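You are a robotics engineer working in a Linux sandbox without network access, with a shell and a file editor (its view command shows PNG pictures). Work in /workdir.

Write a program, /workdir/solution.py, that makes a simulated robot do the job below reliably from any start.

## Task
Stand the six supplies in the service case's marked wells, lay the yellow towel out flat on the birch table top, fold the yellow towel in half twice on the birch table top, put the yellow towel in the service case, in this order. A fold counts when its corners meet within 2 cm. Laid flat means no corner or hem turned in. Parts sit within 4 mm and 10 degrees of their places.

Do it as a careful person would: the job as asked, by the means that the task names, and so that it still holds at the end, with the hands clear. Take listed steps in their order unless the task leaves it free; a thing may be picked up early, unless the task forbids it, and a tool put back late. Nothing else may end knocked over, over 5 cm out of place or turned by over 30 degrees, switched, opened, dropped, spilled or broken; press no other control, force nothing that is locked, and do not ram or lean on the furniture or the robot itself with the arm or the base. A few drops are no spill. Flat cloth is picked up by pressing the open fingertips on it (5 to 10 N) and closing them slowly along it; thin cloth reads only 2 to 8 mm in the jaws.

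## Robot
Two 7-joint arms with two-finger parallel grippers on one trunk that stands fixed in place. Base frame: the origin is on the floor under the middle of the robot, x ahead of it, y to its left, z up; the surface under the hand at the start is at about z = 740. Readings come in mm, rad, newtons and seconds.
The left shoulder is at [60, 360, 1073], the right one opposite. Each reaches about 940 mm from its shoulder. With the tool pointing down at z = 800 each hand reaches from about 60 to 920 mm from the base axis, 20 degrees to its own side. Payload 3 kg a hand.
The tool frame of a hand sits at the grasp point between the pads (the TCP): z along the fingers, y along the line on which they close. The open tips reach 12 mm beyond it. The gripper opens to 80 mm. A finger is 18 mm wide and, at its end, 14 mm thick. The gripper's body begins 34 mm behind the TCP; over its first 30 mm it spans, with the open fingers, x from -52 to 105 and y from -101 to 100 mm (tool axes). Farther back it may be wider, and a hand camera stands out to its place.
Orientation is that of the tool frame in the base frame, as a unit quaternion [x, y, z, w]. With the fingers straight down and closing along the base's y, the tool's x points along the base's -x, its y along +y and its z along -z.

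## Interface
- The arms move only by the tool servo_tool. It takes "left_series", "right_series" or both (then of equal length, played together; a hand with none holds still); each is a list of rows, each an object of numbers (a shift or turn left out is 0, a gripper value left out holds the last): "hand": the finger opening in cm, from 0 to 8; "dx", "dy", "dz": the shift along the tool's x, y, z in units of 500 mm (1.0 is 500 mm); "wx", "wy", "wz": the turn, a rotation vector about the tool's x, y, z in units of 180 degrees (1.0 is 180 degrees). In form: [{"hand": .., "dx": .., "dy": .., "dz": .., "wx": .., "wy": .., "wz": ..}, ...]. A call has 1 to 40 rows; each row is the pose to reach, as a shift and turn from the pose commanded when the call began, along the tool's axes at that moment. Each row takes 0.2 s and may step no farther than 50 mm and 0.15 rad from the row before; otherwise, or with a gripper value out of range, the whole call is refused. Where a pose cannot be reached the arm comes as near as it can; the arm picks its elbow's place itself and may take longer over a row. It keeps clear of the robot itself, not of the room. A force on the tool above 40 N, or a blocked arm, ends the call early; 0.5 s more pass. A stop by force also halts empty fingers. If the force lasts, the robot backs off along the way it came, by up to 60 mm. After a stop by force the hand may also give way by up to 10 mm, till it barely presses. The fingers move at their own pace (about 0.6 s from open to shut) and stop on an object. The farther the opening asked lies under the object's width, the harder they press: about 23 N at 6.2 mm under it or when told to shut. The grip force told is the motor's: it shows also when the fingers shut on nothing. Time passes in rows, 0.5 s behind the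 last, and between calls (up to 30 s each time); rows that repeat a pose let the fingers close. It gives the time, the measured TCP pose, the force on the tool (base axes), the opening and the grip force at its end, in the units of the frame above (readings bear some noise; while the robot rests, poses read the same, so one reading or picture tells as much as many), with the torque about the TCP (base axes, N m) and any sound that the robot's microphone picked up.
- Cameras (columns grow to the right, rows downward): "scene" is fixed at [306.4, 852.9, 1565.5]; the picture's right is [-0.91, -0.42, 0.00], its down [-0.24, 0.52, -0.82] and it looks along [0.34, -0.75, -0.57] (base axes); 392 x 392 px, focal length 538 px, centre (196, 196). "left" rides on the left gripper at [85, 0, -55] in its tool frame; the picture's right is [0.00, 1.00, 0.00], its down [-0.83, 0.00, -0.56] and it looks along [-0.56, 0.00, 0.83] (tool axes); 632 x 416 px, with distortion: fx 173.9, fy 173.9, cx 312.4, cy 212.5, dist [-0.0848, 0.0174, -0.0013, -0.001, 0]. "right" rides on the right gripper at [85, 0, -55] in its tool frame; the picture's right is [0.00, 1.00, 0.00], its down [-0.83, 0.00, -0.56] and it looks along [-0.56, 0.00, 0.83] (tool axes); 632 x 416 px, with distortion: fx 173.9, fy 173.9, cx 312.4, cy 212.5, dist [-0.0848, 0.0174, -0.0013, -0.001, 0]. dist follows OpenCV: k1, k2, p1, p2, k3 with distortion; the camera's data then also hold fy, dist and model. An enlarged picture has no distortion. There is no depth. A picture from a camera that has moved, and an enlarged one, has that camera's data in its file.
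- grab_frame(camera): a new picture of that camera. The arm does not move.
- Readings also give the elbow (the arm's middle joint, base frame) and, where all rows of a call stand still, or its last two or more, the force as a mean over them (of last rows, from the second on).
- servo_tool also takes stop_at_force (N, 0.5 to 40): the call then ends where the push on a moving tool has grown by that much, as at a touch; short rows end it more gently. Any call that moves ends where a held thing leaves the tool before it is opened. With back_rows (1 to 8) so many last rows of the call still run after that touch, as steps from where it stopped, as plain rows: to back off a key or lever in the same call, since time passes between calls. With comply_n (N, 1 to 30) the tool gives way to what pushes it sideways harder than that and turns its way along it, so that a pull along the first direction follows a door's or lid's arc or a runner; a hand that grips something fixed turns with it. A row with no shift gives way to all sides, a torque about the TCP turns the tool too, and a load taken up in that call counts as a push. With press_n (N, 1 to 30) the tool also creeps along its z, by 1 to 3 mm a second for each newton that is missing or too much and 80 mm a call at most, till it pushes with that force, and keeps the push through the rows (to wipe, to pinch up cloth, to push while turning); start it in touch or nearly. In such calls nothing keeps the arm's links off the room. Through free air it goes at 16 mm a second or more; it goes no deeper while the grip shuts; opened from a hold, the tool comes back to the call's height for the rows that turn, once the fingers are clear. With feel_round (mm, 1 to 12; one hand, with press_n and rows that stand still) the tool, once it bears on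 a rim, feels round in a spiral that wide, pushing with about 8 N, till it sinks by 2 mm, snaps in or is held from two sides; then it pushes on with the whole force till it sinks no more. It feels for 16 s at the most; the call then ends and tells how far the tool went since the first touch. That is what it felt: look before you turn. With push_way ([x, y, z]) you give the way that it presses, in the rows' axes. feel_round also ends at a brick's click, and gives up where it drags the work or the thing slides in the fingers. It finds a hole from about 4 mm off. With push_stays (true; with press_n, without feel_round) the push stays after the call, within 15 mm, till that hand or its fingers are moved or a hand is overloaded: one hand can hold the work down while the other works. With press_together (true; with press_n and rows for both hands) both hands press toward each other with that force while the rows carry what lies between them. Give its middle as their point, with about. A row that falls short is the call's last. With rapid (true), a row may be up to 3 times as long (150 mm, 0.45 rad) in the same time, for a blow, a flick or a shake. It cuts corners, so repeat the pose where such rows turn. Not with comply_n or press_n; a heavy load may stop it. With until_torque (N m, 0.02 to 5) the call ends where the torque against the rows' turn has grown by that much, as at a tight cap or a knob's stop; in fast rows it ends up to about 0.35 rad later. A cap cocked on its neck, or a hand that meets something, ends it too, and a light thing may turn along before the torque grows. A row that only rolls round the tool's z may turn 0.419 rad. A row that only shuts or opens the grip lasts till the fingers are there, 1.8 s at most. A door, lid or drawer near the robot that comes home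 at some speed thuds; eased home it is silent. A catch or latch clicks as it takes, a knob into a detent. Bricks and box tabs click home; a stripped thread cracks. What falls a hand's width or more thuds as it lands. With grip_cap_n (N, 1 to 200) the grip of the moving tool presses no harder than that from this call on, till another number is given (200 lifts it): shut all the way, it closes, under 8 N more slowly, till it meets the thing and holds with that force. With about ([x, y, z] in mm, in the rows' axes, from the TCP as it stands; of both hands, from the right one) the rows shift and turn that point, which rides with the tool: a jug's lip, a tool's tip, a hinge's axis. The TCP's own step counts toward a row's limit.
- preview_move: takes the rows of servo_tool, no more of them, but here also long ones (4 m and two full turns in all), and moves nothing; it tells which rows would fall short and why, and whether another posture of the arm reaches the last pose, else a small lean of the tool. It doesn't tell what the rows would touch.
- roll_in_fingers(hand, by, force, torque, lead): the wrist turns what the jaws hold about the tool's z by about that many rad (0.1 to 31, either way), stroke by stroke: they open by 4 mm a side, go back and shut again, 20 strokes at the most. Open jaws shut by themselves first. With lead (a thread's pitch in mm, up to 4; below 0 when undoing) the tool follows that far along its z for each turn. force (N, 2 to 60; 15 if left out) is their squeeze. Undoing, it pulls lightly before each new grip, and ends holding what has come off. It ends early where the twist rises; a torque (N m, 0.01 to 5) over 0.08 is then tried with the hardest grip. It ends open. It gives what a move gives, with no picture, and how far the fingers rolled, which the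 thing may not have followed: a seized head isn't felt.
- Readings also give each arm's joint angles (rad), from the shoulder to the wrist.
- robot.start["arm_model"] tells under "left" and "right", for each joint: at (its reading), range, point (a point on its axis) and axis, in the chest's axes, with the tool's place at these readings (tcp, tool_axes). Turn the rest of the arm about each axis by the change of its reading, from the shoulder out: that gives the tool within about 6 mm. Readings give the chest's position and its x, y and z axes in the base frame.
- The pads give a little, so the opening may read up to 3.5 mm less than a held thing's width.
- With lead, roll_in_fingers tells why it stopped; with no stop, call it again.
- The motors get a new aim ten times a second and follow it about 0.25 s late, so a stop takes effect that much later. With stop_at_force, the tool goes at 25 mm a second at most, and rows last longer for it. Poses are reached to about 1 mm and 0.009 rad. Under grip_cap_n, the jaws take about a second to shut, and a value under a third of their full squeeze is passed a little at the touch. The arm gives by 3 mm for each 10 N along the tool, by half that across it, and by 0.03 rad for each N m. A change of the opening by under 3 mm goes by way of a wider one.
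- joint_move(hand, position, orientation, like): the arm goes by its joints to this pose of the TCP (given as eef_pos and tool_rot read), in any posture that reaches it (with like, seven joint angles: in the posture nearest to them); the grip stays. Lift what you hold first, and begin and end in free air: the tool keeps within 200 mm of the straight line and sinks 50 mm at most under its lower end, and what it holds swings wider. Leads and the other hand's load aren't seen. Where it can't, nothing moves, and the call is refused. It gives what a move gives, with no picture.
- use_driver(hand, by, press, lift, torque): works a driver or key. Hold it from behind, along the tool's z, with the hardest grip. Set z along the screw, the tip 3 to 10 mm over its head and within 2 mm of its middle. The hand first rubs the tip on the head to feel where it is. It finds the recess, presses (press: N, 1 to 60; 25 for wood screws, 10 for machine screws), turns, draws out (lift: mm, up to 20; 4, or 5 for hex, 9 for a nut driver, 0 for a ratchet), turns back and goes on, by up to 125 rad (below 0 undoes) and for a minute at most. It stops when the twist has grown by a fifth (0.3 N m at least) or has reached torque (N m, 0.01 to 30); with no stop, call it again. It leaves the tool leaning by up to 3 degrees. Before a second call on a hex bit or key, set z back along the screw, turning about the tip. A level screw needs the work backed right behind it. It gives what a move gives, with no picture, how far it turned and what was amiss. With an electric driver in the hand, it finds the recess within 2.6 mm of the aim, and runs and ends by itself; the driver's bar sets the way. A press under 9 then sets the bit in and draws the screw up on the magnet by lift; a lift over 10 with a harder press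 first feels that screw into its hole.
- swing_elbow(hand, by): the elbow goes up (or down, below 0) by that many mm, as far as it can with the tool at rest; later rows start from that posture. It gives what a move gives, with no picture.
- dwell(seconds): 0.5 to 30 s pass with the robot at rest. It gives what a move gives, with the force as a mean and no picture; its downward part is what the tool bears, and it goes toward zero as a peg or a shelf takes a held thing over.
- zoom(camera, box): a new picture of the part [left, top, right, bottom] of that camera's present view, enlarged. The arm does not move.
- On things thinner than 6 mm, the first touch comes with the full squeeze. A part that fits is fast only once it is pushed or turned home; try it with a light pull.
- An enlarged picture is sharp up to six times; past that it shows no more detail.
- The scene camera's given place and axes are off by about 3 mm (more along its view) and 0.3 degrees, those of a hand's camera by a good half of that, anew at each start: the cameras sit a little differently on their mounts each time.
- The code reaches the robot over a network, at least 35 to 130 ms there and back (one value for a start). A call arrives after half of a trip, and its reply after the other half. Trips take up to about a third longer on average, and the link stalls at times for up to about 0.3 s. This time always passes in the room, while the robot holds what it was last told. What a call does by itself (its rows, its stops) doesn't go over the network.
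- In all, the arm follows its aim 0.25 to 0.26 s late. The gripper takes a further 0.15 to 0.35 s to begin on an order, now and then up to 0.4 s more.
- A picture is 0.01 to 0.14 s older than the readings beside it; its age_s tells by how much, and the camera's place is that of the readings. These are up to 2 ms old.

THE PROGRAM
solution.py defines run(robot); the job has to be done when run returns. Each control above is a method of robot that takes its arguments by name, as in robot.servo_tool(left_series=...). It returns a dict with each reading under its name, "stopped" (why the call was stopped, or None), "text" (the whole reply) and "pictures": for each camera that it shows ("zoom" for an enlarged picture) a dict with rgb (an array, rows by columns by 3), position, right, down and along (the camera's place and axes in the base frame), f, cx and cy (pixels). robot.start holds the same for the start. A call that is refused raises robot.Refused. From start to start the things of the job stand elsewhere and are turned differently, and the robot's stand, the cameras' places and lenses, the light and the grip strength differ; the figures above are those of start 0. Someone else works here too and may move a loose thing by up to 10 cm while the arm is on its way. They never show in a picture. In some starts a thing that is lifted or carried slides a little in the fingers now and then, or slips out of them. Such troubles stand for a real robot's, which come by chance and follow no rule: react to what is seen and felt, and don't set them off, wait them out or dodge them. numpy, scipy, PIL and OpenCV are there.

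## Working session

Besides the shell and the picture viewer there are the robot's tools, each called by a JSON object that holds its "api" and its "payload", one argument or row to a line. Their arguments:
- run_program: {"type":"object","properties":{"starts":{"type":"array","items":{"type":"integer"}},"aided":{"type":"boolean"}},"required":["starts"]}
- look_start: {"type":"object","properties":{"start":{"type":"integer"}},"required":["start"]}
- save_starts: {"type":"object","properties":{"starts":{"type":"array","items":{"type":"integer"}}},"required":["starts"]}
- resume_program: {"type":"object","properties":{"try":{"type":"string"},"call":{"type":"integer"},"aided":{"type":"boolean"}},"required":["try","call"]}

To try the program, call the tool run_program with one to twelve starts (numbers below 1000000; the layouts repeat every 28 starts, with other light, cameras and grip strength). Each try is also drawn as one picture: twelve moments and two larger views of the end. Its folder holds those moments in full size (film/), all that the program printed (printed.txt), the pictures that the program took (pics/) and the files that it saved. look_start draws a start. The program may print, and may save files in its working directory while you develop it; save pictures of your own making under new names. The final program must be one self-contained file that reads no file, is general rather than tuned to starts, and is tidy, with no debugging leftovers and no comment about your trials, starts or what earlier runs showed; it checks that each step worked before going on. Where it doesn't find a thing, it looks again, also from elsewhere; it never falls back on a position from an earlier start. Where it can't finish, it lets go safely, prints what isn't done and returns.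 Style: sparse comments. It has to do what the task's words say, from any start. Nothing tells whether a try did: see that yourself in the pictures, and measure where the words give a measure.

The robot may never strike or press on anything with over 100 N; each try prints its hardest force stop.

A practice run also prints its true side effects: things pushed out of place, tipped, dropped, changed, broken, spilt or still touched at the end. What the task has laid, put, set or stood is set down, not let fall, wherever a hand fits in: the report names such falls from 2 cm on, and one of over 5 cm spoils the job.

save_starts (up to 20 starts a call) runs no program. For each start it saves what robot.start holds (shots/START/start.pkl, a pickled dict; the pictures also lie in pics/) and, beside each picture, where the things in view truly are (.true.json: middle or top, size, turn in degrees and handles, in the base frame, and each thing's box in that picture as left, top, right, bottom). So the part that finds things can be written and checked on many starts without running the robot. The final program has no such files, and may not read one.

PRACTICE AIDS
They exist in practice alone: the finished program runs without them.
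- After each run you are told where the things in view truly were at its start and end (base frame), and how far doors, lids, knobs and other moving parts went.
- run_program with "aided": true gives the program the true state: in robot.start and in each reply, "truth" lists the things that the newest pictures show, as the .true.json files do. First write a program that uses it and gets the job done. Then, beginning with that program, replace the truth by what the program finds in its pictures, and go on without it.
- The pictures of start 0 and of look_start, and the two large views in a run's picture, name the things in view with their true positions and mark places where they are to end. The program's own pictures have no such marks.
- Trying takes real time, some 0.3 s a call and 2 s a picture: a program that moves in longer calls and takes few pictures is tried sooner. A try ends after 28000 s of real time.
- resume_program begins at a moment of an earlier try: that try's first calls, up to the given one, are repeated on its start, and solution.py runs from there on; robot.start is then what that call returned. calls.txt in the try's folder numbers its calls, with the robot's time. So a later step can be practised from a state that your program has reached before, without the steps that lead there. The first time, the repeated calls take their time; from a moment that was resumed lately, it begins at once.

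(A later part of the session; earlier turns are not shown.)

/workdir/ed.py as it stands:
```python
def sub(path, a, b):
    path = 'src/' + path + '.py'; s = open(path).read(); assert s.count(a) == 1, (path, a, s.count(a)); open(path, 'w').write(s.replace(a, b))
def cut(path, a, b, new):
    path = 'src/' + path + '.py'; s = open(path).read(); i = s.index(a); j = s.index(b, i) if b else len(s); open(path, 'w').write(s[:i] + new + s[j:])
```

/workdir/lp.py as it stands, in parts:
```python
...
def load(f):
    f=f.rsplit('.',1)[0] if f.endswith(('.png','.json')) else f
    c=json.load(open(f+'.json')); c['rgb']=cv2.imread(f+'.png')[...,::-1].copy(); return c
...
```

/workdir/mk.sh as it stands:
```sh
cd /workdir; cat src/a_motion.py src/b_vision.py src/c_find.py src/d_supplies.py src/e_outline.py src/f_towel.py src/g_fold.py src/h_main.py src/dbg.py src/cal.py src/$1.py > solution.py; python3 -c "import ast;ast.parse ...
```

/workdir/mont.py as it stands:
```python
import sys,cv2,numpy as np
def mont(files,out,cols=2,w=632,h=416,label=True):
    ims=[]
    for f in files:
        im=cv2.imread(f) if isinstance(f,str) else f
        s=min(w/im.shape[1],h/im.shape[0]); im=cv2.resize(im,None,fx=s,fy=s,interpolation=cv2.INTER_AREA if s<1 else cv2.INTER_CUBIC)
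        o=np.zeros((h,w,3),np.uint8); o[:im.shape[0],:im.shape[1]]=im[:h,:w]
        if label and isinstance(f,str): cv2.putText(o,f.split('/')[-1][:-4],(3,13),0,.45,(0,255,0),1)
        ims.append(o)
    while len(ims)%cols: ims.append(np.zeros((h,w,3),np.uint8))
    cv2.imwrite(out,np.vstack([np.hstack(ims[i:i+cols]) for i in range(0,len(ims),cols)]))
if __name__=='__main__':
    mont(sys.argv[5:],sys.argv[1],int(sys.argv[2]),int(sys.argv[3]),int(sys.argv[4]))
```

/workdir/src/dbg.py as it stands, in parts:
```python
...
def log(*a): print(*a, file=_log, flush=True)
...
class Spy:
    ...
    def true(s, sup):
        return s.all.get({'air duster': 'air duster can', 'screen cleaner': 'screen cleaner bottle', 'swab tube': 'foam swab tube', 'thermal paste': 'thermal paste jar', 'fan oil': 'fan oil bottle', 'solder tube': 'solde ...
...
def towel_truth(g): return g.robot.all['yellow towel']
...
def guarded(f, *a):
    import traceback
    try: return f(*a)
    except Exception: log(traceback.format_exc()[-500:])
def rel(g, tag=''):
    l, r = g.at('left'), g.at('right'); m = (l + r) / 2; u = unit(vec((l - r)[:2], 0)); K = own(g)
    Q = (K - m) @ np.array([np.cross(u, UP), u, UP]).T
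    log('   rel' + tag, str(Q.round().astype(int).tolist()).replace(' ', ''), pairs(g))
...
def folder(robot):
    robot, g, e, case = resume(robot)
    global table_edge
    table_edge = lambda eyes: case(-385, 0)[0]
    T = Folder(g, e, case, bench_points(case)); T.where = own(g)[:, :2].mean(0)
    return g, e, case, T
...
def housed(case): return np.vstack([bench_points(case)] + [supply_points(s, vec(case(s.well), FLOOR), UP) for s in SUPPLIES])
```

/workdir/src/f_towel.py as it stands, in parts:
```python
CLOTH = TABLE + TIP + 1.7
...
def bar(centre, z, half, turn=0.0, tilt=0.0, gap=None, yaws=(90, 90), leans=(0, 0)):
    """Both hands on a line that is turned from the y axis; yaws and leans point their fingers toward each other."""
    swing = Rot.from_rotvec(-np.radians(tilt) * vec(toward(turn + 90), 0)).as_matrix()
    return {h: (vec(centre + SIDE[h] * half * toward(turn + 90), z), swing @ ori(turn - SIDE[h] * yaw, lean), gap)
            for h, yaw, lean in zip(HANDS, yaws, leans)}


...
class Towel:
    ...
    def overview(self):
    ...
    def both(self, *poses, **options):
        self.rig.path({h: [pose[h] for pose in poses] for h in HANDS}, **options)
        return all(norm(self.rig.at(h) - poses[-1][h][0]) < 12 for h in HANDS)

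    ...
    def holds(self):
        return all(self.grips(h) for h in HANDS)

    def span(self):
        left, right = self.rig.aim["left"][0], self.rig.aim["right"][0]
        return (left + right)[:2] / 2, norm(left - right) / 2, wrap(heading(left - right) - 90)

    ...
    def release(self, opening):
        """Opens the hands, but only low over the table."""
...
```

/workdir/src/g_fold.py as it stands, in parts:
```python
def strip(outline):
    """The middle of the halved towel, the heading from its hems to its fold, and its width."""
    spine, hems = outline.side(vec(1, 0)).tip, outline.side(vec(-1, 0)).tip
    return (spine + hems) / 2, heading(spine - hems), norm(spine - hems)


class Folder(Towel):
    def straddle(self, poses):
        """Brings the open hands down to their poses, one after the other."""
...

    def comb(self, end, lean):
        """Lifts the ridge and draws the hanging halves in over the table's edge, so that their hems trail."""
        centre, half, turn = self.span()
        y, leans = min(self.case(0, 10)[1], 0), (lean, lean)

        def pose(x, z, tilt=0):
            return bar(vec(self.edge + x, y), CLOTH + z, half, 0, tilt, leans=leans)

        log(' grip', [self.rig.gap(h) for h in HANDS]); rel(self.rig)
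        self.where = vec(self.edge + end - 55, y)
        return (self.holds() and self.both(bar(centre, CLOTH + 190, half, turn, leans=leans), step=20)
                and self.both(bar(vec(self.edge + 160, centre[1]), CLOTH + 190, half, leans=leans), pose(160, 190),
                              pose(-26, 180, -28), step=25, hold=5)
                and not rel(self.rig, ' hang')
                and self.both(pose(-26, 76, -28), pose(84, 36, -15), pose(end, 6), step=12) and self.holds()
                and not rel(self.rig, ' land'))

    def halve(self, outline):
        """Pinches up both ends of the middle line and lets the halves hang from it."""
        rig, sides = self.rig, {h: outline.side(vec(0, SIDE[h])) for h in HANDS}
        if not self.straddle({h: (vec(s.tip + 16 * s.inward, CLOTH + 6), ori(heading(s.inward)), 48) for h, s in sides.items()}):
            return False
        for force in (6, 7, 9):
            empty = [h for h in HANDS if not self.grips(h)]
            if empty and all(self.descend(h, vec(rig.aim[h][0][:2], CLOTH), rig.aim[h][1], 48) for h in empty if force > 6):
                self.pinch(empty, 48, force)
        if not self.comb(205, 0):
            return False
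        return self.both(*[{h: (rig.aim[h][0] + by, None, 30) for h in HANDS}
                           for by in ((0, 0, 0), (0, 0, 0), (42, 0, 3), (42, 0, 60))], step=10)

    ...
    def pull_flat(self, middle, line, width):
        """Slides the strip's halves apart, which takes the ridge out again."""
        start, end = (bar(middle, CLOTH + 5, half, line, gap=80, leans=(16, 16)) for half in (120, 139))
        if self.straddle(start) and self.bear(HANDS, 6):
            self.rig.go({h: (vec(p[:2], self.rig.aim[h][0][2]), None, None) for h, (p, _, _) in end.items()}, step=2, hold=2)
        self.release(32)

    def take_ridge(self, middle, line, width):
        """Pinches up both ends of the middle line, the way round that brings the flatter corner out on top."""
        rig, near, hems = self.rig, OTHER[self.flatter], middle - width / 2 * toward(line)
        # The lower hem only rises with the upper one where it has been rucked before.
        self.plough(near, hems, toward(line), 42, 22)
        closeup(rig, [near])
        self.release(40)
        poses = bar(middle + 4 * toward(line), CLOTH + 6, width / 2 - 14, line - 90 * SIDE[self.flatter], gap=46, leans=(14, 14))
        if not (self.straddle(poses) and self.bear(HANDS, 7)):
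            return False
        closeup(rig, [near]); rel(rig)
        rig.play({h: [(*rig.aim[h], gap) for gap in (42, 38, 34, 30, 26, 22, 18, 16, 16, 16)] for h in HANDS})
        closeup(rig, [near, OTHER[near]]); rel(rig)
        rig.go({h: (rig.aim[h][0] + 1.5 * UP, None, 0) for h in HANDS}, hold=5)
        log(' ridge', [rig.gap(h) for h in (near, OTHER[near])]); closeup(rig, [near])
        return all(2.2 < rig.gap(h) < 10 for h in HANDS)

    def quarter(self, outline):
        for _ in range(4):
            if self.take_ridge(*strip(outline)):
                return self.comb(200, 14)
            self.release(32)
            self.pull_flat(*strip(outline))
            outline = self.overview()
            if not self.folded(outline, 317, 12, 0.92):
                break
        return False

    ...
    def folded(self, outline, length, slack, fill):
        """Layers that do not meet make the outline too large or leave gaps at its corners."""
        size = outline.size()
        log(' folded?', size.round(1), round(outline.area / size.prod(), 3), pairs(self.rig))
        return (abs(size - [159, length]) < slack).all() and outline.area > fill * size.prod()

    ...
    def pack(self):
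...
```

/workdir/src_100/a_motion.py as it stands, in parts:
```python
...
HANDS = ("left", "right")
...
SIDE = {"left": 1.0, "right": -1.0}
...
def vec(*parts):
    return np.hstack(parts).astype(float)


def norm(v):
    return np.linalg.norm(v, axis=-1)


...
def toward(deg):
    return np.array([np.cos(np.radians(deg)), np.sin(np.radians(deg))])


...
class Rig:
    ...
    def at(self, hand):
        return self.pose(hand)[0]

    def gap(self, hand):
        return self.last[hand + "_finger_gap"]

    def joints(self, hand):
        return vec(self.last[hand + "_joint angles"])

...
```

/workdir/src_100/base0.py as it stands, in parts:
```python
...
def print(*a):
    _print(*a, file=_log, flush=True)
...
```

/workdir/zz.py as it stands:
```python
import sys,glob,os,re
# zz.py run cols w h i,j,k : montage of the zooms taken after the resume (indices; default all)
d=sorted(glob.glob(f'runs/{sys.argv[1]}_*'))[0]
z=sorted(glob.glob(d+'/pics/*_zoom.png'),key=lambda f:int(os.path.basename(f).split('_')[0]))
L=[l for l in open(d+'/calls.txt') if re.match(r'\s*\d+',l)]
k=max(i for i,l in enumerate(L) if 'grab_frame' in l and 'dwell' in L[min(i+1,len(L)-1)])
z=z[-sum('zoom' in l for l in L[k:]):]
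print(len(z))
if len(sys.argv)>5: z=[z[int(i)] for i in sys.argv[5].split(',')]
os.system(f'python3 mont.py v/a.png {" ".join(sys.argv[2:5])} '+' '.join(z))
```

View /workdir/v/a.png

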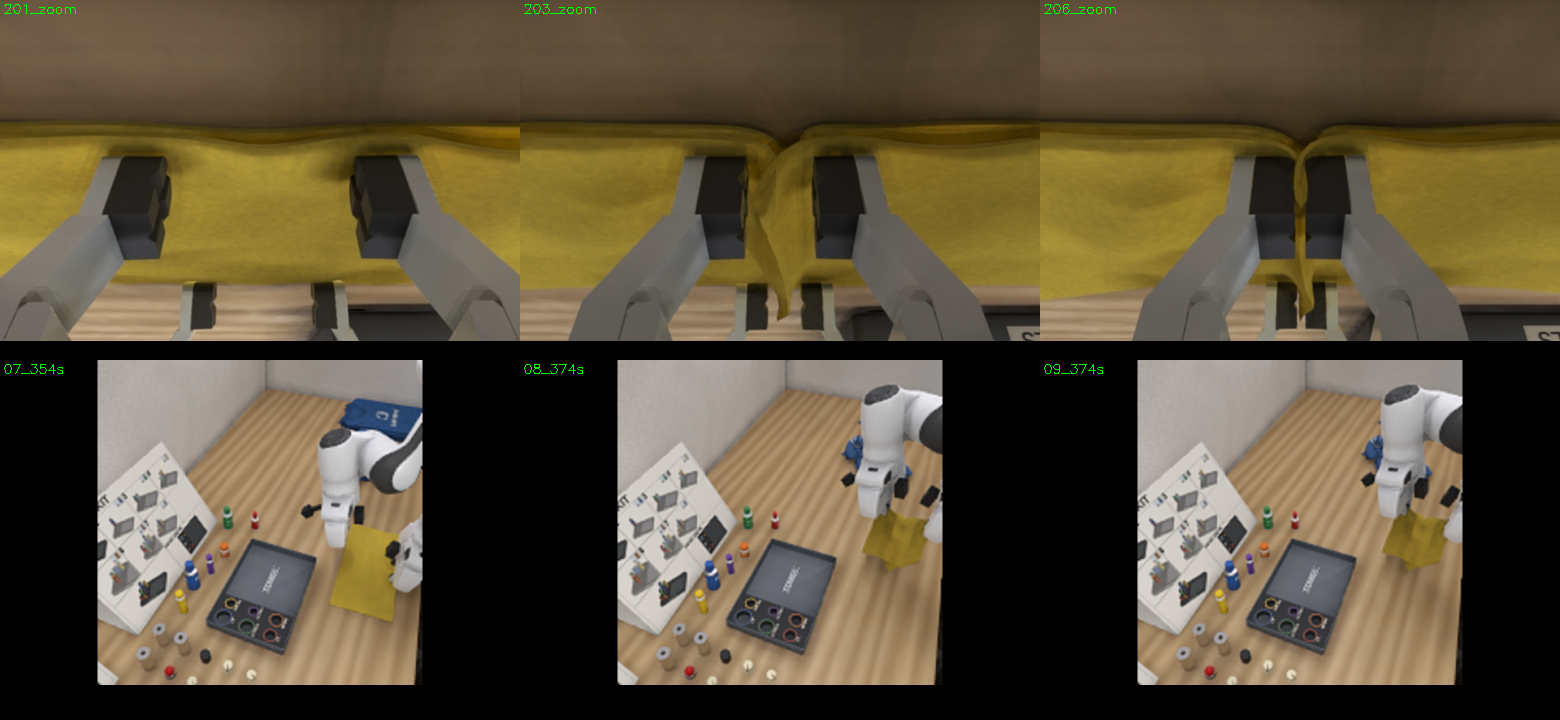

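```bash
cd /workdir; cat > src/e34.py <<'E'
import re
def run(robot):
    g, e, case, T = folder(robot); T.obstacles = housed(case)
    def go():
        T.straddle(bar(vec(425, 0), CLOTH + 190, 95, 0, gap=4, leans=(14, 14)))
        k = 0
        for x, z, lean in ((425, 190, 14), (380, 190, 14), (345, 190, 14), (345, 30, 14), (380, 30, 14), (380, 30, 18), (380, 190, 18), (380, 190, 24)):
            out = {}; k += 1
            for turn in (0, -30, -60, -90)[::1 if k % 2 else -1]:
                T.both(bar(vec(x, 0), CLOTH + z, 95, turn, leans=(lean, lean)))
                rows = {h + '_series': g.rows(h, [bar(vec(x, 0), CLOTH + z, 95 - 2 * i, turn, leans=(lean, lean))[h] for i in range(1, 31)]) for h in HANDS}
                t = g.robot.preview_move(**rows)['text']; m = re.findall(r'row (\d+)', t)
                out[turn] = 95 - 2 * min(map(int, m)) if m else None
            log(x, z, lean, sorted(out.items()), g.last['left_elbow'], g.last['right_elbow'])
    guarded(go)
E
sh mk.sh e34
```

```text
(no output)
```

{"api": "resume_program", "payload": {
  "try": "100_start0",
  "call": 121,
  "aided": true
}}

```text
start 0: the program ran to its end; ended at 366 s after 74 calls; force stops 0; side effects: none; picture: runs/113_start0/film.png
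truly, at the start (base frame, mm): air duster can middle [828.0, 158.0, 789.0], turned -57.0 degrees; screen cleaner bottle middle [848.0, -76.0, 781.0], turned 119.0 degrees; foam swab tube middle [849.0, 237.0, 782.0], turned -38.0 degrees; thermal paste jar middle [776.0, -109.0, 763.0], turned -56.0 degrees; fan oil bottle middle [833.0, -10.0, 773.0], turned 117.0 degrees; solder coil tube middle [869.0, 47.0, 776.0], turned 113.0 degrees; yellow towel middle [671.0, -217.0, 762.0], its own corners [[778.0, -180.0, 751.0], [730.0, -235.0, 741.0], [642.0, -309.0, 751.0], [615.0, -114.0, 741.0]], 19% lying open; birch table top top [711.0, 15.0, 740.0], turned 90.0 degrees; service case top [671.0, 47.0, 747.0], turned 90.0 degrees; tube amplifier chassis middle [691.0, 565.0, 799.0], turned -90.0 degrees; preamp tube middle [699.0, 777.0, 782.0], turned -10.0 degrees; blue t-shirt middle [556.0, -604.0, 781.0], its own corners (two of the hem, then the upper outer ends) [[420.0, -560.0, 742.0], [556.0, -586.0, 741.0], [470.0, -680.0, 743.0], [486.0, -525.0, 741.0]], the middle of its top edge [695.0, -612.0, 749.0], 13% lying open
truly, at the end (base frame, mm): air duster can middle [828.0, 158.0, 789.0], turned -57.0 degrees; screen cleaner bottle middle [848.0, -76.0, 781.0], turned 119.0 degrees; foam swab tube middle [849.0, 237.0, 782.0], turned -38.0 degrees; thermal paste jar middle [776.0, -109.0, 763.0], turned -56.0 degrees; fan oil bottle middle [833.0, -10.0, 773.0], turned 117.0 degrees; solder coil tube middle [869.0, 47.0, 776.0], turned 113.0 degrees; yellow towel middle [425.0, 1.0, 742.0], its own corners [[354.0, -158.0, 747.0], [353.0, -157.0, 746.0], [351.0, 160.0, 741.0], [351.0, 158.0, 743.0]], 51% lying open; birch table top top [711.0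, 15.0, 740.0], turned 90.0 degrees; service case top [671.0, 47.0, 747.0], turned 90.0 degrees; service case middle [671.0, 90.0, 756.0], turned -90.0 degrees; amplifier knob middle [621.0, 305.0, 749.0], turned -65.0 degrees; amplifier knob middle [621.0, 365.0, 749.0], turned -130.0 degrees; amplifier knob middle [677.0, 305.0, 749.0], turned -110.0 degrees; amplifier knob middle [677.0, 365.0, 749.0], turned -30.0 degrees
```

```bash
cd /workdir; grep -hv "^view" runs/113*/log.txt | cut -c1-200
```

```text
edge 286.0 296.0
425 190 14 [(-90, None), (-60, None), (-30, None), (0, None)] [238.3, 288.9, 1334.3] [-20.7, -257.6, 1372.8]
380 190 14 [(-90, None), (-60, None), (-30, None), (0, None)] [44.3, 321.3, 1398.1] [56.5, -341.7, 1399.0]
345 190 14 [(-90, None), (-60, None), (-30, None), (0, None)] [183.5, 287.4, 1365.2] [-96.5, -285.3, 1349.8]
345 30 14 [(-90, None), (-60, None), (-30, None), (0, None)] [230.2, 296.8, 1349.4] [224.9, -220.6, 1317.8]
380 30 14 [(-90, None), (-60, None), (-30, None), (0, None)] [285.9, 258.5, 1284.9] [96.5, -175.6, 1338.4]
380 30 18 [(-90, None), (-60, None), (-30, None), (0, None)] [243.9, 310.5, 1338.4] [237.5, -205.0, 1299.6]
   [59] right hand out of reach, approached as far as the arm can: row 4 (row 4: joint 3, 6 at its end (1 is at the shoulder); short by 21.0 mm and 0.0 rad)
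   [63] right hand out of reach, approached as far as the arm can: row 2 (row 2: joint 6, 7 at its end (1 is at the shoulder); short by 10.0 mm and 0.105 rad)
   [65] right hand out of reach, approached as far as the arm can: row 1 (row 1: joint 6, 7 at its end (1 is at the shoulder); short by 8.0 mm and 0.087 rad)
380 190 18 [(-90, 93), (-60, 93), (-30, 53), (0, 93)] [151.4, 317.4, 1385.0] [61.4, -236.4, 1376.3]
   [67] right hand out of reach, approached as far as the arm can: row 1 (row 1: joint 6, 7 at its end (1 is at the shoulder); short by 6.0 mm and 0.052 rad)
   [69] right hand out of reach, approached as far as the arm can: row 1 (row 1: joint 6, 7 at its end (1 is at the shoulder); short by 6.0 mm and 0.052 rad)
380 190 24 [(-90, 93), (-60, 93), (-30, None), (0, None)] [32.8, 307.2, 1393.5] [200.1, -348.4, 1364.1]
```

```bash
cd /workdir; cat > src/e34.py <<'E'
import re
def run(robot):
    g, e, case, T = folder(robot); T.obstacles = housed(case)
    def go():
        T.straddle(bar(vec(425, 0), CLOTH + 190, 95, 0, gap=4, leans=(14, 14)))
        for y, leans in ((80, (9, 9)), (80, (9, 16)), (130, (9, 16)), (30, (9, 16))):
            out = []
            for z, turn in ((190, -45), (190, -90), (20, -90), (100, -90), (190, -90), (190, -60), (190, -30), (190, 0)):
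                def pose(half): return bar(vec(378, y), CLOTH + z, half, turn, leans=leans)
                T.both(dict(pose(66), left=pose(110)['left']))
                t = g.robot.preview_move(left_series=g.rows('left', [pose(110 - 3 * i)['left'] for i in range(1, 36)]))['text']; m = re.findall(r'row (\d+)', t)
                out.append((z, turn, 176 - 3 * min(map(int, m)) if m else None, *[int(a) for h in HANDS for a in np.degrees(g.joints(h)[[4, 5]])]))
            log(y, leans, str(out[2:]).replace(' ', ''))
    guarded(go)
E
sh mk.sh e34; python3 - <<'E'
import json,glob
for f in glob.glob('shots/1/pics/*.true.json'):
    for t in json.load(open(f)):
        if 'chassis' in t['name']: print(t); raise SystemExit
E
```

```text
Traceback (most recent call last):
  File "<stdin>", line 4, in <module>
TypeError: string indices must be integers, not 'str'
```

{"api": "resume_program", "payload": {
  "try": "100_start0",
  "call": 121,
  "aided": true
}}

```text
start 0: the program ran to its end; ended at 372 s after 74 calls; force stops 0; side effects: none; picture: runs/114_start0/film.png
truly, at the start (base frame, mm): air duster can middle [828.0, 158.0, 789.0], turned -57.0 degrees; screen cleaner bottle middle [848.0, -76.0, 781.0], turned 119.0 degrees; foam swab tube middle [849.0, 237.0, 782.0], turned -38.0 degrees; thermal paste jar middle [776.0, -109.0, 763.0], turned -56.0 degrees; fan oil bottle middle [833.0, -10.0, 773.0], turned 117.0 degrees; solder coil tube middle [869.0, 47.0, 776.0], turned 113.0 degrees; yellow towel middle [671.0, -217.0, 762.0], its own corners [[778.0, -180.0, 751.0], [730.0, -235.0, 741.0], [642.0, -309.0, 751.0], [615.0, -114.0, 741.0]], 19% lying open; birch table top top [711.0, 15.0, 740.0], turned 90.0 degrees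; service case top [671.0, 47.0, 747.0], turned 90.0 degrees; tube amplifier chassis middle [691.0, 565.0, 799.0], turned -90.0 degrees; preamp tube middle [699.0, 777.0, 782.0], turned -10.0 degrees; blue t-shirt middle [556.0, -604.0, 781.0], its own corners (two of the hem, then the upper outer ends) [[420.0, -560.0, 742.0], [556.0, -586.0, 741.0], [470.0, -680.0, 743.0], [486.0, -525.0, 741.0]], the middle of its top edge [695.0, -612.0, 749.0], 13% lying open
truly, at the end (base frame, mm): air duster can middle [828.0, 158.0, 789.0], turned -57.0 degrees; screen cleaner bottle middle [848.0, -76.0, 781.0], turned 119.0 degrees; foam swab tube middle [849.0, 237.0, 782.0], turned -38.0 degrees; thermal paste jar middle [776.0, -109.0, 763.0], turned -56.0 degrees; fan oil bottle middle [833.0, -10.0, 773.0], turned 117.0 degrees; solder coil tube middle [869.0, 47.0, 776.0], turned 113.0 degrees; yellow towel middle [425.0, 1.0, 742.0], its own corners [[354.0, -158.0, 747.0], [353.0, -157.0, 746.0], [351.0, 160.0, 741.0], [351.0, 158.0, 743.0]], 51% lying open; birch table top top [711.0, 15.0, 740.0], turned 90.0 degrees; service case top [671.0, 47.0, 747.0], turned 90.0 degrees; service case middle [671.0, 90.0, 756.0], turned -90.0 degrees; amplifier knob middle [621.0, 305.0, 749.0], turned -65.0 degrees; amplifier knob middle [621.0, 365.0, 749.0], turned -130.0 degrees; amplifier knob middle [677.0, 305.0, 749.0], turned -110.0 degrees; amplifier knob middle [677.0, 365.0, 749.0], turned -30.0 degrees; fuse cap middle [733.0, 305.0, 753.0], turned -90.0 degrees
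```

```bash
cd /workdir; grep -hv "^view" runs/114*/log.txt | cut -c1-260
```

```text
edge 286.0 296.0
80 (9, 9) [(20,-90,None,-8,31,-60,26),(100,-90,None,-3,40,-42,30),(190,-90,None,1,52,-17,37),(190,-60,None,10,47,-2,29),(190,-30,None,19,41,9,28),(190,0,None,28,37,12,32)]
80 (9, 16) [(20,-90,None,-8,31,-70,27),(100,-90,None,-3,40,-53,30),(190,-90,None,1,52,-28,34),(190,-60,None,10,47,-13,21),(190,-30,None,19,41,13,17),(190,0,None,28,37,25,26)]
130 (9, 16) [(20,-90,None,-6,29,-54,25),(100,-90,None,-1,39,-43,30),(190,-90,None,3,51,-29,38),(190,-60,None,11,47,-22,24),(190,-30,None,18,42,0,19),(190,0,None,28,39,17,26)]
30 (9, 16) [(20,-90,None,-12,34,13,2),(100,-90,None,-7,42,3,13),(190,-90,None,-1,53,0,28),(190,-60,None,8,46,8,18),(190,-30,None,18,40,23,18),(190,0,None,28,36,28,27)]
```

```bash
cd /workdir; cat > src/e34.py <<'E'
def run(robot):
    g, e, case, T = folder(robot); T.obstacles = housed(case)
    def go():
        T.straddle(bar(vec(425, 0), CLOTH + 190, 95, 0, gap=4, leans=(14, 14)))
        for y, leans in ((80, (9, 9)), (80, (9, 14)), (0, (9, 9)), (0, (14, 14))):
            out = []
            T.both(bar(vec(378, y), CLOTH + 190, 95, -90, leans=leans))
            for z, turn in ((20, -90), (190, -90), (190, -70), (190, -40), (190, 0)):
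                def pose(half): return bar(vec(378, y), CLOTH + z, half, turn, leans=leans)
                T.both(pose(82)); T.both(pose(48), step=2)
                out.append((z, turn, round(norm(g.at('left') - g.at('right'))), *[int(a) for a in np.degrees(g.joints('right')[[4, 5]])])); T.both(pose(82))
            log('>', y, leans, str(out).replace(' ', ''))
    guarded(go)
E
sh mk.sh e34; python3 - <<'E'
import json,glob
for f in glob.glob('shots/1/pics/*.true.json'):
    j=json.load(open(f))
    for t in (j if isinstance(j,list) else next(v for v in j.values() if isinstance(v,list))):
        if 'chassis' in t['name']: print(t); raise SystemExit
E
```

```text
(no output)
```

{"api": "resume_program", "payload": {
  "try": "100_start0",
  "call": 121,
  "aided": true
}}

```text
start 0: the program ran to its end; ended at 469 s after 74 calls; force stops 0; side effects: none; picture: runs/115_start0/film.png
truly, at the start (base frame, mm): air duster can middle [828.0, 158.0, 789.0], turned -57.0 degrees; screen cleaner bottle middle [848.0, -76.0, 781.0], turned 119.0 degrees; foam swab tube middle [849.0, 237.0, 782.0], turned -38.0 degrees; thermal paste jar middle [776.0, -109.0, 763.0], turned -56.0 degrees; fan oil bottle middle [833.0, -10.0, 773.0], turned 117.0 degrees; solder coil tube middle [869.0, 47.0, 776.0], turned 113.0 degrees; yellow towel middle [671.0, -217.0, 762.0], its own corners [[778.0, -180.0, 751.0], [730.0, -235.0, 741.0], [642.0, -309.0, 751.0], [615.0, -114.0, 741.0]], 19% lying open; birch table top top [711.0, 15.0, 740.0], turned 90.0 degrees; service case top [671.0, 47.0, 747.0], turned 90.0 degrees; tube amplifier chassis middle [691.0, 565.0, 799.0], turned -90.0 degrees; preamp tube middle [699.0, 777.0, 782.0],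 turned -10.0 degrees; blue t-shirt middle [556.0, -604.0, 781.0], its own corners (two of the hem, then the upper outer ends) [[420.0, -560.0, 742.0], [556.0, -586.0, 741.0], [470.0, -680.0, 743.0], [486.0, -525.0, 741.0]], the middle of its top edge [695.0, -612.0, 749.0], 13% lying open
truly, at the end (base frame, mm): air duster can middle [828.0, 158.0, 789.0], turned -57.0 degrees; screen cleaner bottle middle [848.0, -76.0, 781.0], turned 119.0 degrees; foam swab tube middle [849.0, 237.0, 782.0], turned -38.0 degrees; thermal paste jar middle [776.0, -109.0, 763.0], turned -56.0 degrees; fan oil bottle middle [833.0, -10.0, 773.0], turned 117.0 degrees; solder coil tube middle [869.0, 47.0, 776.0], turned 113.0 degrees; yellow towel middle [425.0, 1.0, 742.0], its own corners [[354.0, -158.0, 747.0], [353.0, -157.0, 746.0], [351.0, 160.0, 741.0], [351.0, 158.0, 743.0]], 51% lying open; birch table top top [711.0, 15.0, 740.0], turned 90.0 degrees; service case top [671.0, 47.0, 747.0], turned 90.0 degrees; service case middle [671.0, 90.0, 756.0], turned -90.0 degrees; amplifier knob middle [621.0, 305.0, 749.0], turned -65.0 degrees; amplifier knob middle [677.0, 305.0, 749.0], turned -110.0 degrees; amplifier knob middle [621.0, 365.0, 749.0], turned -130.0 degrees
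```

```bash
cd /workdir; grep -h "^>" runs/115*/log.txt | cut -c1-260; grep -h "\[[0-9]*\]" runs/115*/log.txt | sed 's/[0-9]\+//g' | cut -c1-150 | sort | uniq -c
```

```text
> 80 (9, 9) [(20,-90,96,-64,30),(190,-90,96,-26,39),(190,-70,96,-14,32),(190,-40,96,0,28),(190,0,96,8,32)]
> 80 (9, 14) [(20,-90,96,-68,29),(190,-90,97,-27,35),(190,-70,96,-19,27),(190,-40,97,0,20),(190,0,96,18,27)]
> 0 (9, 9) [(20,-90,96,-68,22),(190,-90,97,0,32),(190,-70,96,5,28),(190,-40,96,10,27),(190,0,96,14,31)]
> 0 (14, 14) [(20,-90,96,-66,13),(190,-90,95,-18,29),(190,-70,97,-14,23),(190,-40,95,-4,19),(190,0,96,10,26)]
```

```bash
cd /workdir; grep -n -A8 "^SUPPLIES" src/*.py | cut -c1-170 | head -12; python3 - <<'E'
import json,glob
for f in glob.glob('shots/*/pics/*.true.json'):
    j=json.load(open(f))
    for t in (j if isinstance(j,list) else next(v for v in j.values() if isinstance(v,list))):
        if 'chassis' in t['name']: print(f,t); raise SystemExit
E
```

```text
src/c_find.py:2:SUPPLIES = (
src/c_find.py-3-    Supply("air duster", (-0.45, -0.5), 17.5, 67, 75, 10, 98, (64, 118.4)),
src/c_find.py-4-    Supply("screen cleaner", (-0.62, 0.55), 15, 55, 63, 8.7, 82, (2, 120.5)),
src/c_find.py-5-    Supply("swab tube", (0.2, 1.35), 10.5, 66, 73, 9.5, 85, (64, 76.4)),
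src/c_find.py-6-    Supply("thermal paste", (0.65, 1.0), 13.5, 27, 34, 12.5, 46, (-58, 78)),
src/c_find.py-7-    Supply("fan oil", (1.15, 0.15), 12, 39, 47, 7, 66, (-58, 120.5)),
src/c_find.py-8-    Supply("solder tube", (0.42, -0.63), 9, 53, 60, 8, 72, (2, 76.5)),
src/c_find.py-9-)
src/c_find.py-10-Sighting = namedtuple("Sighting", "score foot axis")
shots/14/pics/000_scene.true.json {'name': 'tube amplifier chassis', 'centre': [641.0, 715.0, 799.0], 'size': [300.0, 190.0, 119.0], 'yaw': -90.0, 'tilt': 0, 'foot_top_z': [740.0, 859.0], 'box': [1, 375, 40, 392]}
```

```bash
cd /workdir && python3 - <<'E'
from ed import *
cut('g_fold','    def comb(self','    def halve(self','''    def comb(self, end, leans=(0, 0)):
        """Lifts the ridge and draws the hanging halves in over the table's edge, so that their hems trail."""
        (centre, half, turn), y = self.span(), 45 * SIDE[self.flatter]

        def pose(x, z, tilt=0):
            return bar(vec(self.edge + x, y), CLOTH + z, half, 0, tilt, leans=leans)

        log(' grip', [self.rig.gap(h) for h in HANDS], wrists(self.rig)); rel(self.rig)
        self.where = vec(self.edge + end - 55, y)
        return (self.holds() and self.both(bar(centre, CLOTH + 190, half, turn, leans=leans), step=20)
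                and self.both(bar(vec(self.edge + 160, centre[1]), CLOTH + 190, half, leans=leans), pose(160, 190),
                              pose(-26, 180, -28), step=25, turn=0.1, hold=5)
                and not rel(self.rig, ' hang')
                and self.both(pose(-26, 76, -28), pose(84, 36, -15), pose(end, 6), step=12) and self.holds()
                and not rel(self.rig, ' land' + wrists(self.rig)))

''')
sub('g_fold','self.comb(205, 0)','self.comb(172)')
sub('g_fold','''(rig.aim[h][0] + by, None, 30) for h in HANDS}
                           for by in ((0, 0, 0), (0, 0, 0), (42, 0, 3), (42, 0, 60))]''','''(rig.aim[h][0] + by, None, 22) for h in HANDS}
                           for by in ((0, 0, 0), (0, 0, 0), (34, 0, 3), (34, 0, 60))]''')
sub('g_fold','''        poses = bar(middle + 4 * toward(line), CLOTH + 6, width / 2 - 14, line - 90 * SIDE[self.flatter], gap=46, leans=(14, 14))
''','''        poses = bar(middle + 4 * toward(line), CLOTH + 6, width / 2 - 13, line - 90 * SIDE[self.flatter], gap=46, leans=leans)
''')
sub('g_fold','def take_ridge(self, middle, line, width):','def take_ridge(self, middle, line, width, leans):')
sub('g_fold','''        for _ in range(4):
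            if self.take_ridge(*strip(outline)):
                return self.comb(200, 14)''','''        leans = [8 if h == self.flatter else 2 for h in HANDS]
        for _ in range(4):
            if self.take_ridge(*strip(outline), leans):
                return self.comb(200, leans)''')
sub('g_fold','gap=80, leans=(16, 16)) for half in (120, 139))','gap=80) for half in (120, 139))')
sub('g_fold','all(2.2 < rig.gap(h) < 10 for h in HANDS)','all(1.5 < rig.gap(h) < 10 for h in HANDS)')
open('src/dbg.py','a').write("def wrists(g): return str([[int(a) for a in np.degrees(g.joints(h)[[2, 4, 5]])] for h in HANDS]).replace(' ', '')\n")
open('src/e31.py','w').write('''def run(robot):
    g, e, case, T = folder(robot); T.obstacles = housed(case); T.where = vec(towel_truth(g)['centre'][:2])
    T.flatter = 'left' if case(0, 0)[1] < 150 else 'right'
    def go():
        o = T.overview(); T.folded(o, 317, 12, .93)
        done = T.quarter(o); T.release(24); log(done and T.pack())
    guarded(go)
''')
E
sh mk.sh e31
```

```text
(no output)
```

{"api": "resume_program", "payload": {
  "try": "100_start3",
  "call": 134,
  "aided": true
}}

```text
start 3: the program ran to its end; ended at 533 s after 119 calls; force stops 0; side effects: none; picture: runs/116_start3/film.png
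truly, at the start (base frame, mm): air duster can middle [809.0, 240.0, 789.0], turned -155.0 degrees; screen cleaner bottle middle [820.0, 2.0, 781.0], turned 170.0 degrees; foam swab tube middle [793.0, 318.0, 782.0], turned -17.0 degrees; thermal paste jar middle [778.0, 113.0, 763.0], turned -98.0 degrees; fan oil bottle middle [739.0, -26.0, 773.0], turned 1.0 degrees; solder coil tube middle [786.0, 182.0, 776.0], turned 40.0 degrees; yellow towel middle [585.0, -127.0, 759.0], its own corners [[707.0, -152.0, 744.0], [634.0, -182.0, 741.0], [528.0, -202.0, 742.0], [582.0, 13.0, 741.0]], 31% lying open; birch table top top [661.0, 115.0, 740.0], turned 90.0 degrees; service case top [621.0, 147.0, 747.0], turned 90.0 degrees; service case middle [621.0, 190.0, 756.0], turned -90.0 degrees; amplifier knob middle [571.0, 405.0, 749.0], turned -65.0 degrees; amplifier knob middle [627.0, 405.0, 749.0], turned -110.0 degrees; blue t-shirt middle [506.0, -504.0, 781.0], its own corners (two of the hem, then the upper outer ends) [[370.0, -460.0, 742.0], [506.0, -486.0, 741.0], [420.0, -580.0, 743.0], [436.0, -425.0, 741.0]], the middle of its top edge [645.0, -512.0, 749.0], 13% lying open; amplifier knob middle [571.0, 465.0, 749.0], turned -130.0 degrees; fuse cap middle [683.0, 405.0, 753.0], turned -90.0 degrees; amplifier knob middle [627.0, 465.0, 749.0], turned -30.0 degrees
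truly, at the end (base frame, mm): air duster can middle [809.0, 240.0, 789.0], turned -155.0 degrees; screen cleaner bottle middle [820.0, 2.0, 781.0], turned 170.0 degrees; foam swab tube middle [793.0, 318.0, 782.0], turned -17.0 degrees; thermal paste jar middle [778.0, 113.0, 763.0], turned -98.0 degrees; fan oil bottle middle [739.0, -26.0, 773.0], turned 1.0 degrees; solder coil tube middle [786.0, 182.0, 776.0], turned 40.0 degrees; yellow towel middle [389.0, -5.0, 749.0], its own corners [[318.0, 97.0, 741.0], [316.0, -93.0, 741.0], [314.0, -87.0, 751.0], [314.0, 85.0, 742.0]], 33% lying open; birch table top top [661.0, 115.0, 740.0], turned 90.0 degrees; service case top [621.0, 147.0, 747.0], turned 90.0 degrees; service case middle [621.0, 190.0, 756.0], turned -90.0 degrees
```

```bash
cd /workdir; grep -hv "^view" runs/116*/log.txt | cut -c1-200; python3 zz.py 116 6 300 210
```

```text
edge 236.0 246.0
 folded? [160.7 321. ] 0.96 pairs=[317,316,9,3,319,314]
  bear [(np.float64(754.0), np.float64(5.84))]
   [25] right hand out of reach, approached as far as the arm can: row 1 (row 1: the arm would meet the other arm; short by 26.0 mm and 0.0 rad)
   [26] right hand out of reach, approached as far as the arm can: row 2 (row 2: the arm would meet the other arm; short by 19.0 mm and 0.0 rad)
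   [28] left hand out of reach, approached as far as the arm can: row 1 (row 1: the arm would meet the other arm; short by 12.0 mm and 0.0 rad)
   [34] stopped in row 1 (left hand): the arm was blocked (arm near the other arm); the commanded pose is now the measured one
  bear [(np.float64(754.6), np.float64(6.23)), (np.float64(754.7), np.float64(5.62))]
 folded? [157.7 321.8] 0.979 pairs=[317,315,7,4,318,314]
  bear [(np.float64(754.0), np.float64(5.23))]
   [65] right hand out of reach, approached as far as the arm can: row 1 (row 1: the arm would meet the other arm; short by 23.0 mm and 0.0 rad)
   [66] right hand out of reach, approached as far as the arm can: row 1 (row 1: the arm would meet the other arm; short by 18.0 mm and 0.0 rad)
   [68] left hand out of reach, approached as far as the arm can: row 2 (row 2: the arm would meet the other arm; short by 12.0 mm and 0.0 rad)
   [69] left hand out of reach, approached as far as the arm can: row 1 (row 1: the arm would meet the other arm; short by 33.0 mm and 0.0 rad)
  bear [(np.float64(754.4), np.float64(5.43)), (np.float64(754.5), np.float64(6.86))]
 folded? [157.  321.8] 0.982 pairs=[317,315,7,4,318,314]
  bear [(np.float64(753.9), np.float64(5.45))]
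  bear [(np.float64(755.1), np.float64(6.2)), (np.float64(755.1), np.float64(5.65))]
   rel [[158,83,-13],[-152,84,-14],[-154,82,-7],[154,83,-12]] pairs=[310,308,8,4,312,306]
   rel [[151,77,-13],[-146,80,-14],[-142,81,-6],[142,78,-13]] pairs=[297,284,9,9,293,288]
 ridge [2.4, 3.7]
 grip [2.4, 3.7] [[-25,46,14],[58,-64,50]]
   rel [[151,74,-13],[-146,77,-14],[-138,79,-5],[139,78,-13]] pairs=[297,277,12,13,289,285]
   [115] left hand out of reach, approached as far as the arm can: row 5 (row 5: the arm would meet the other arm; short by 17.0 mm and 0.0 rad)
False
13
```

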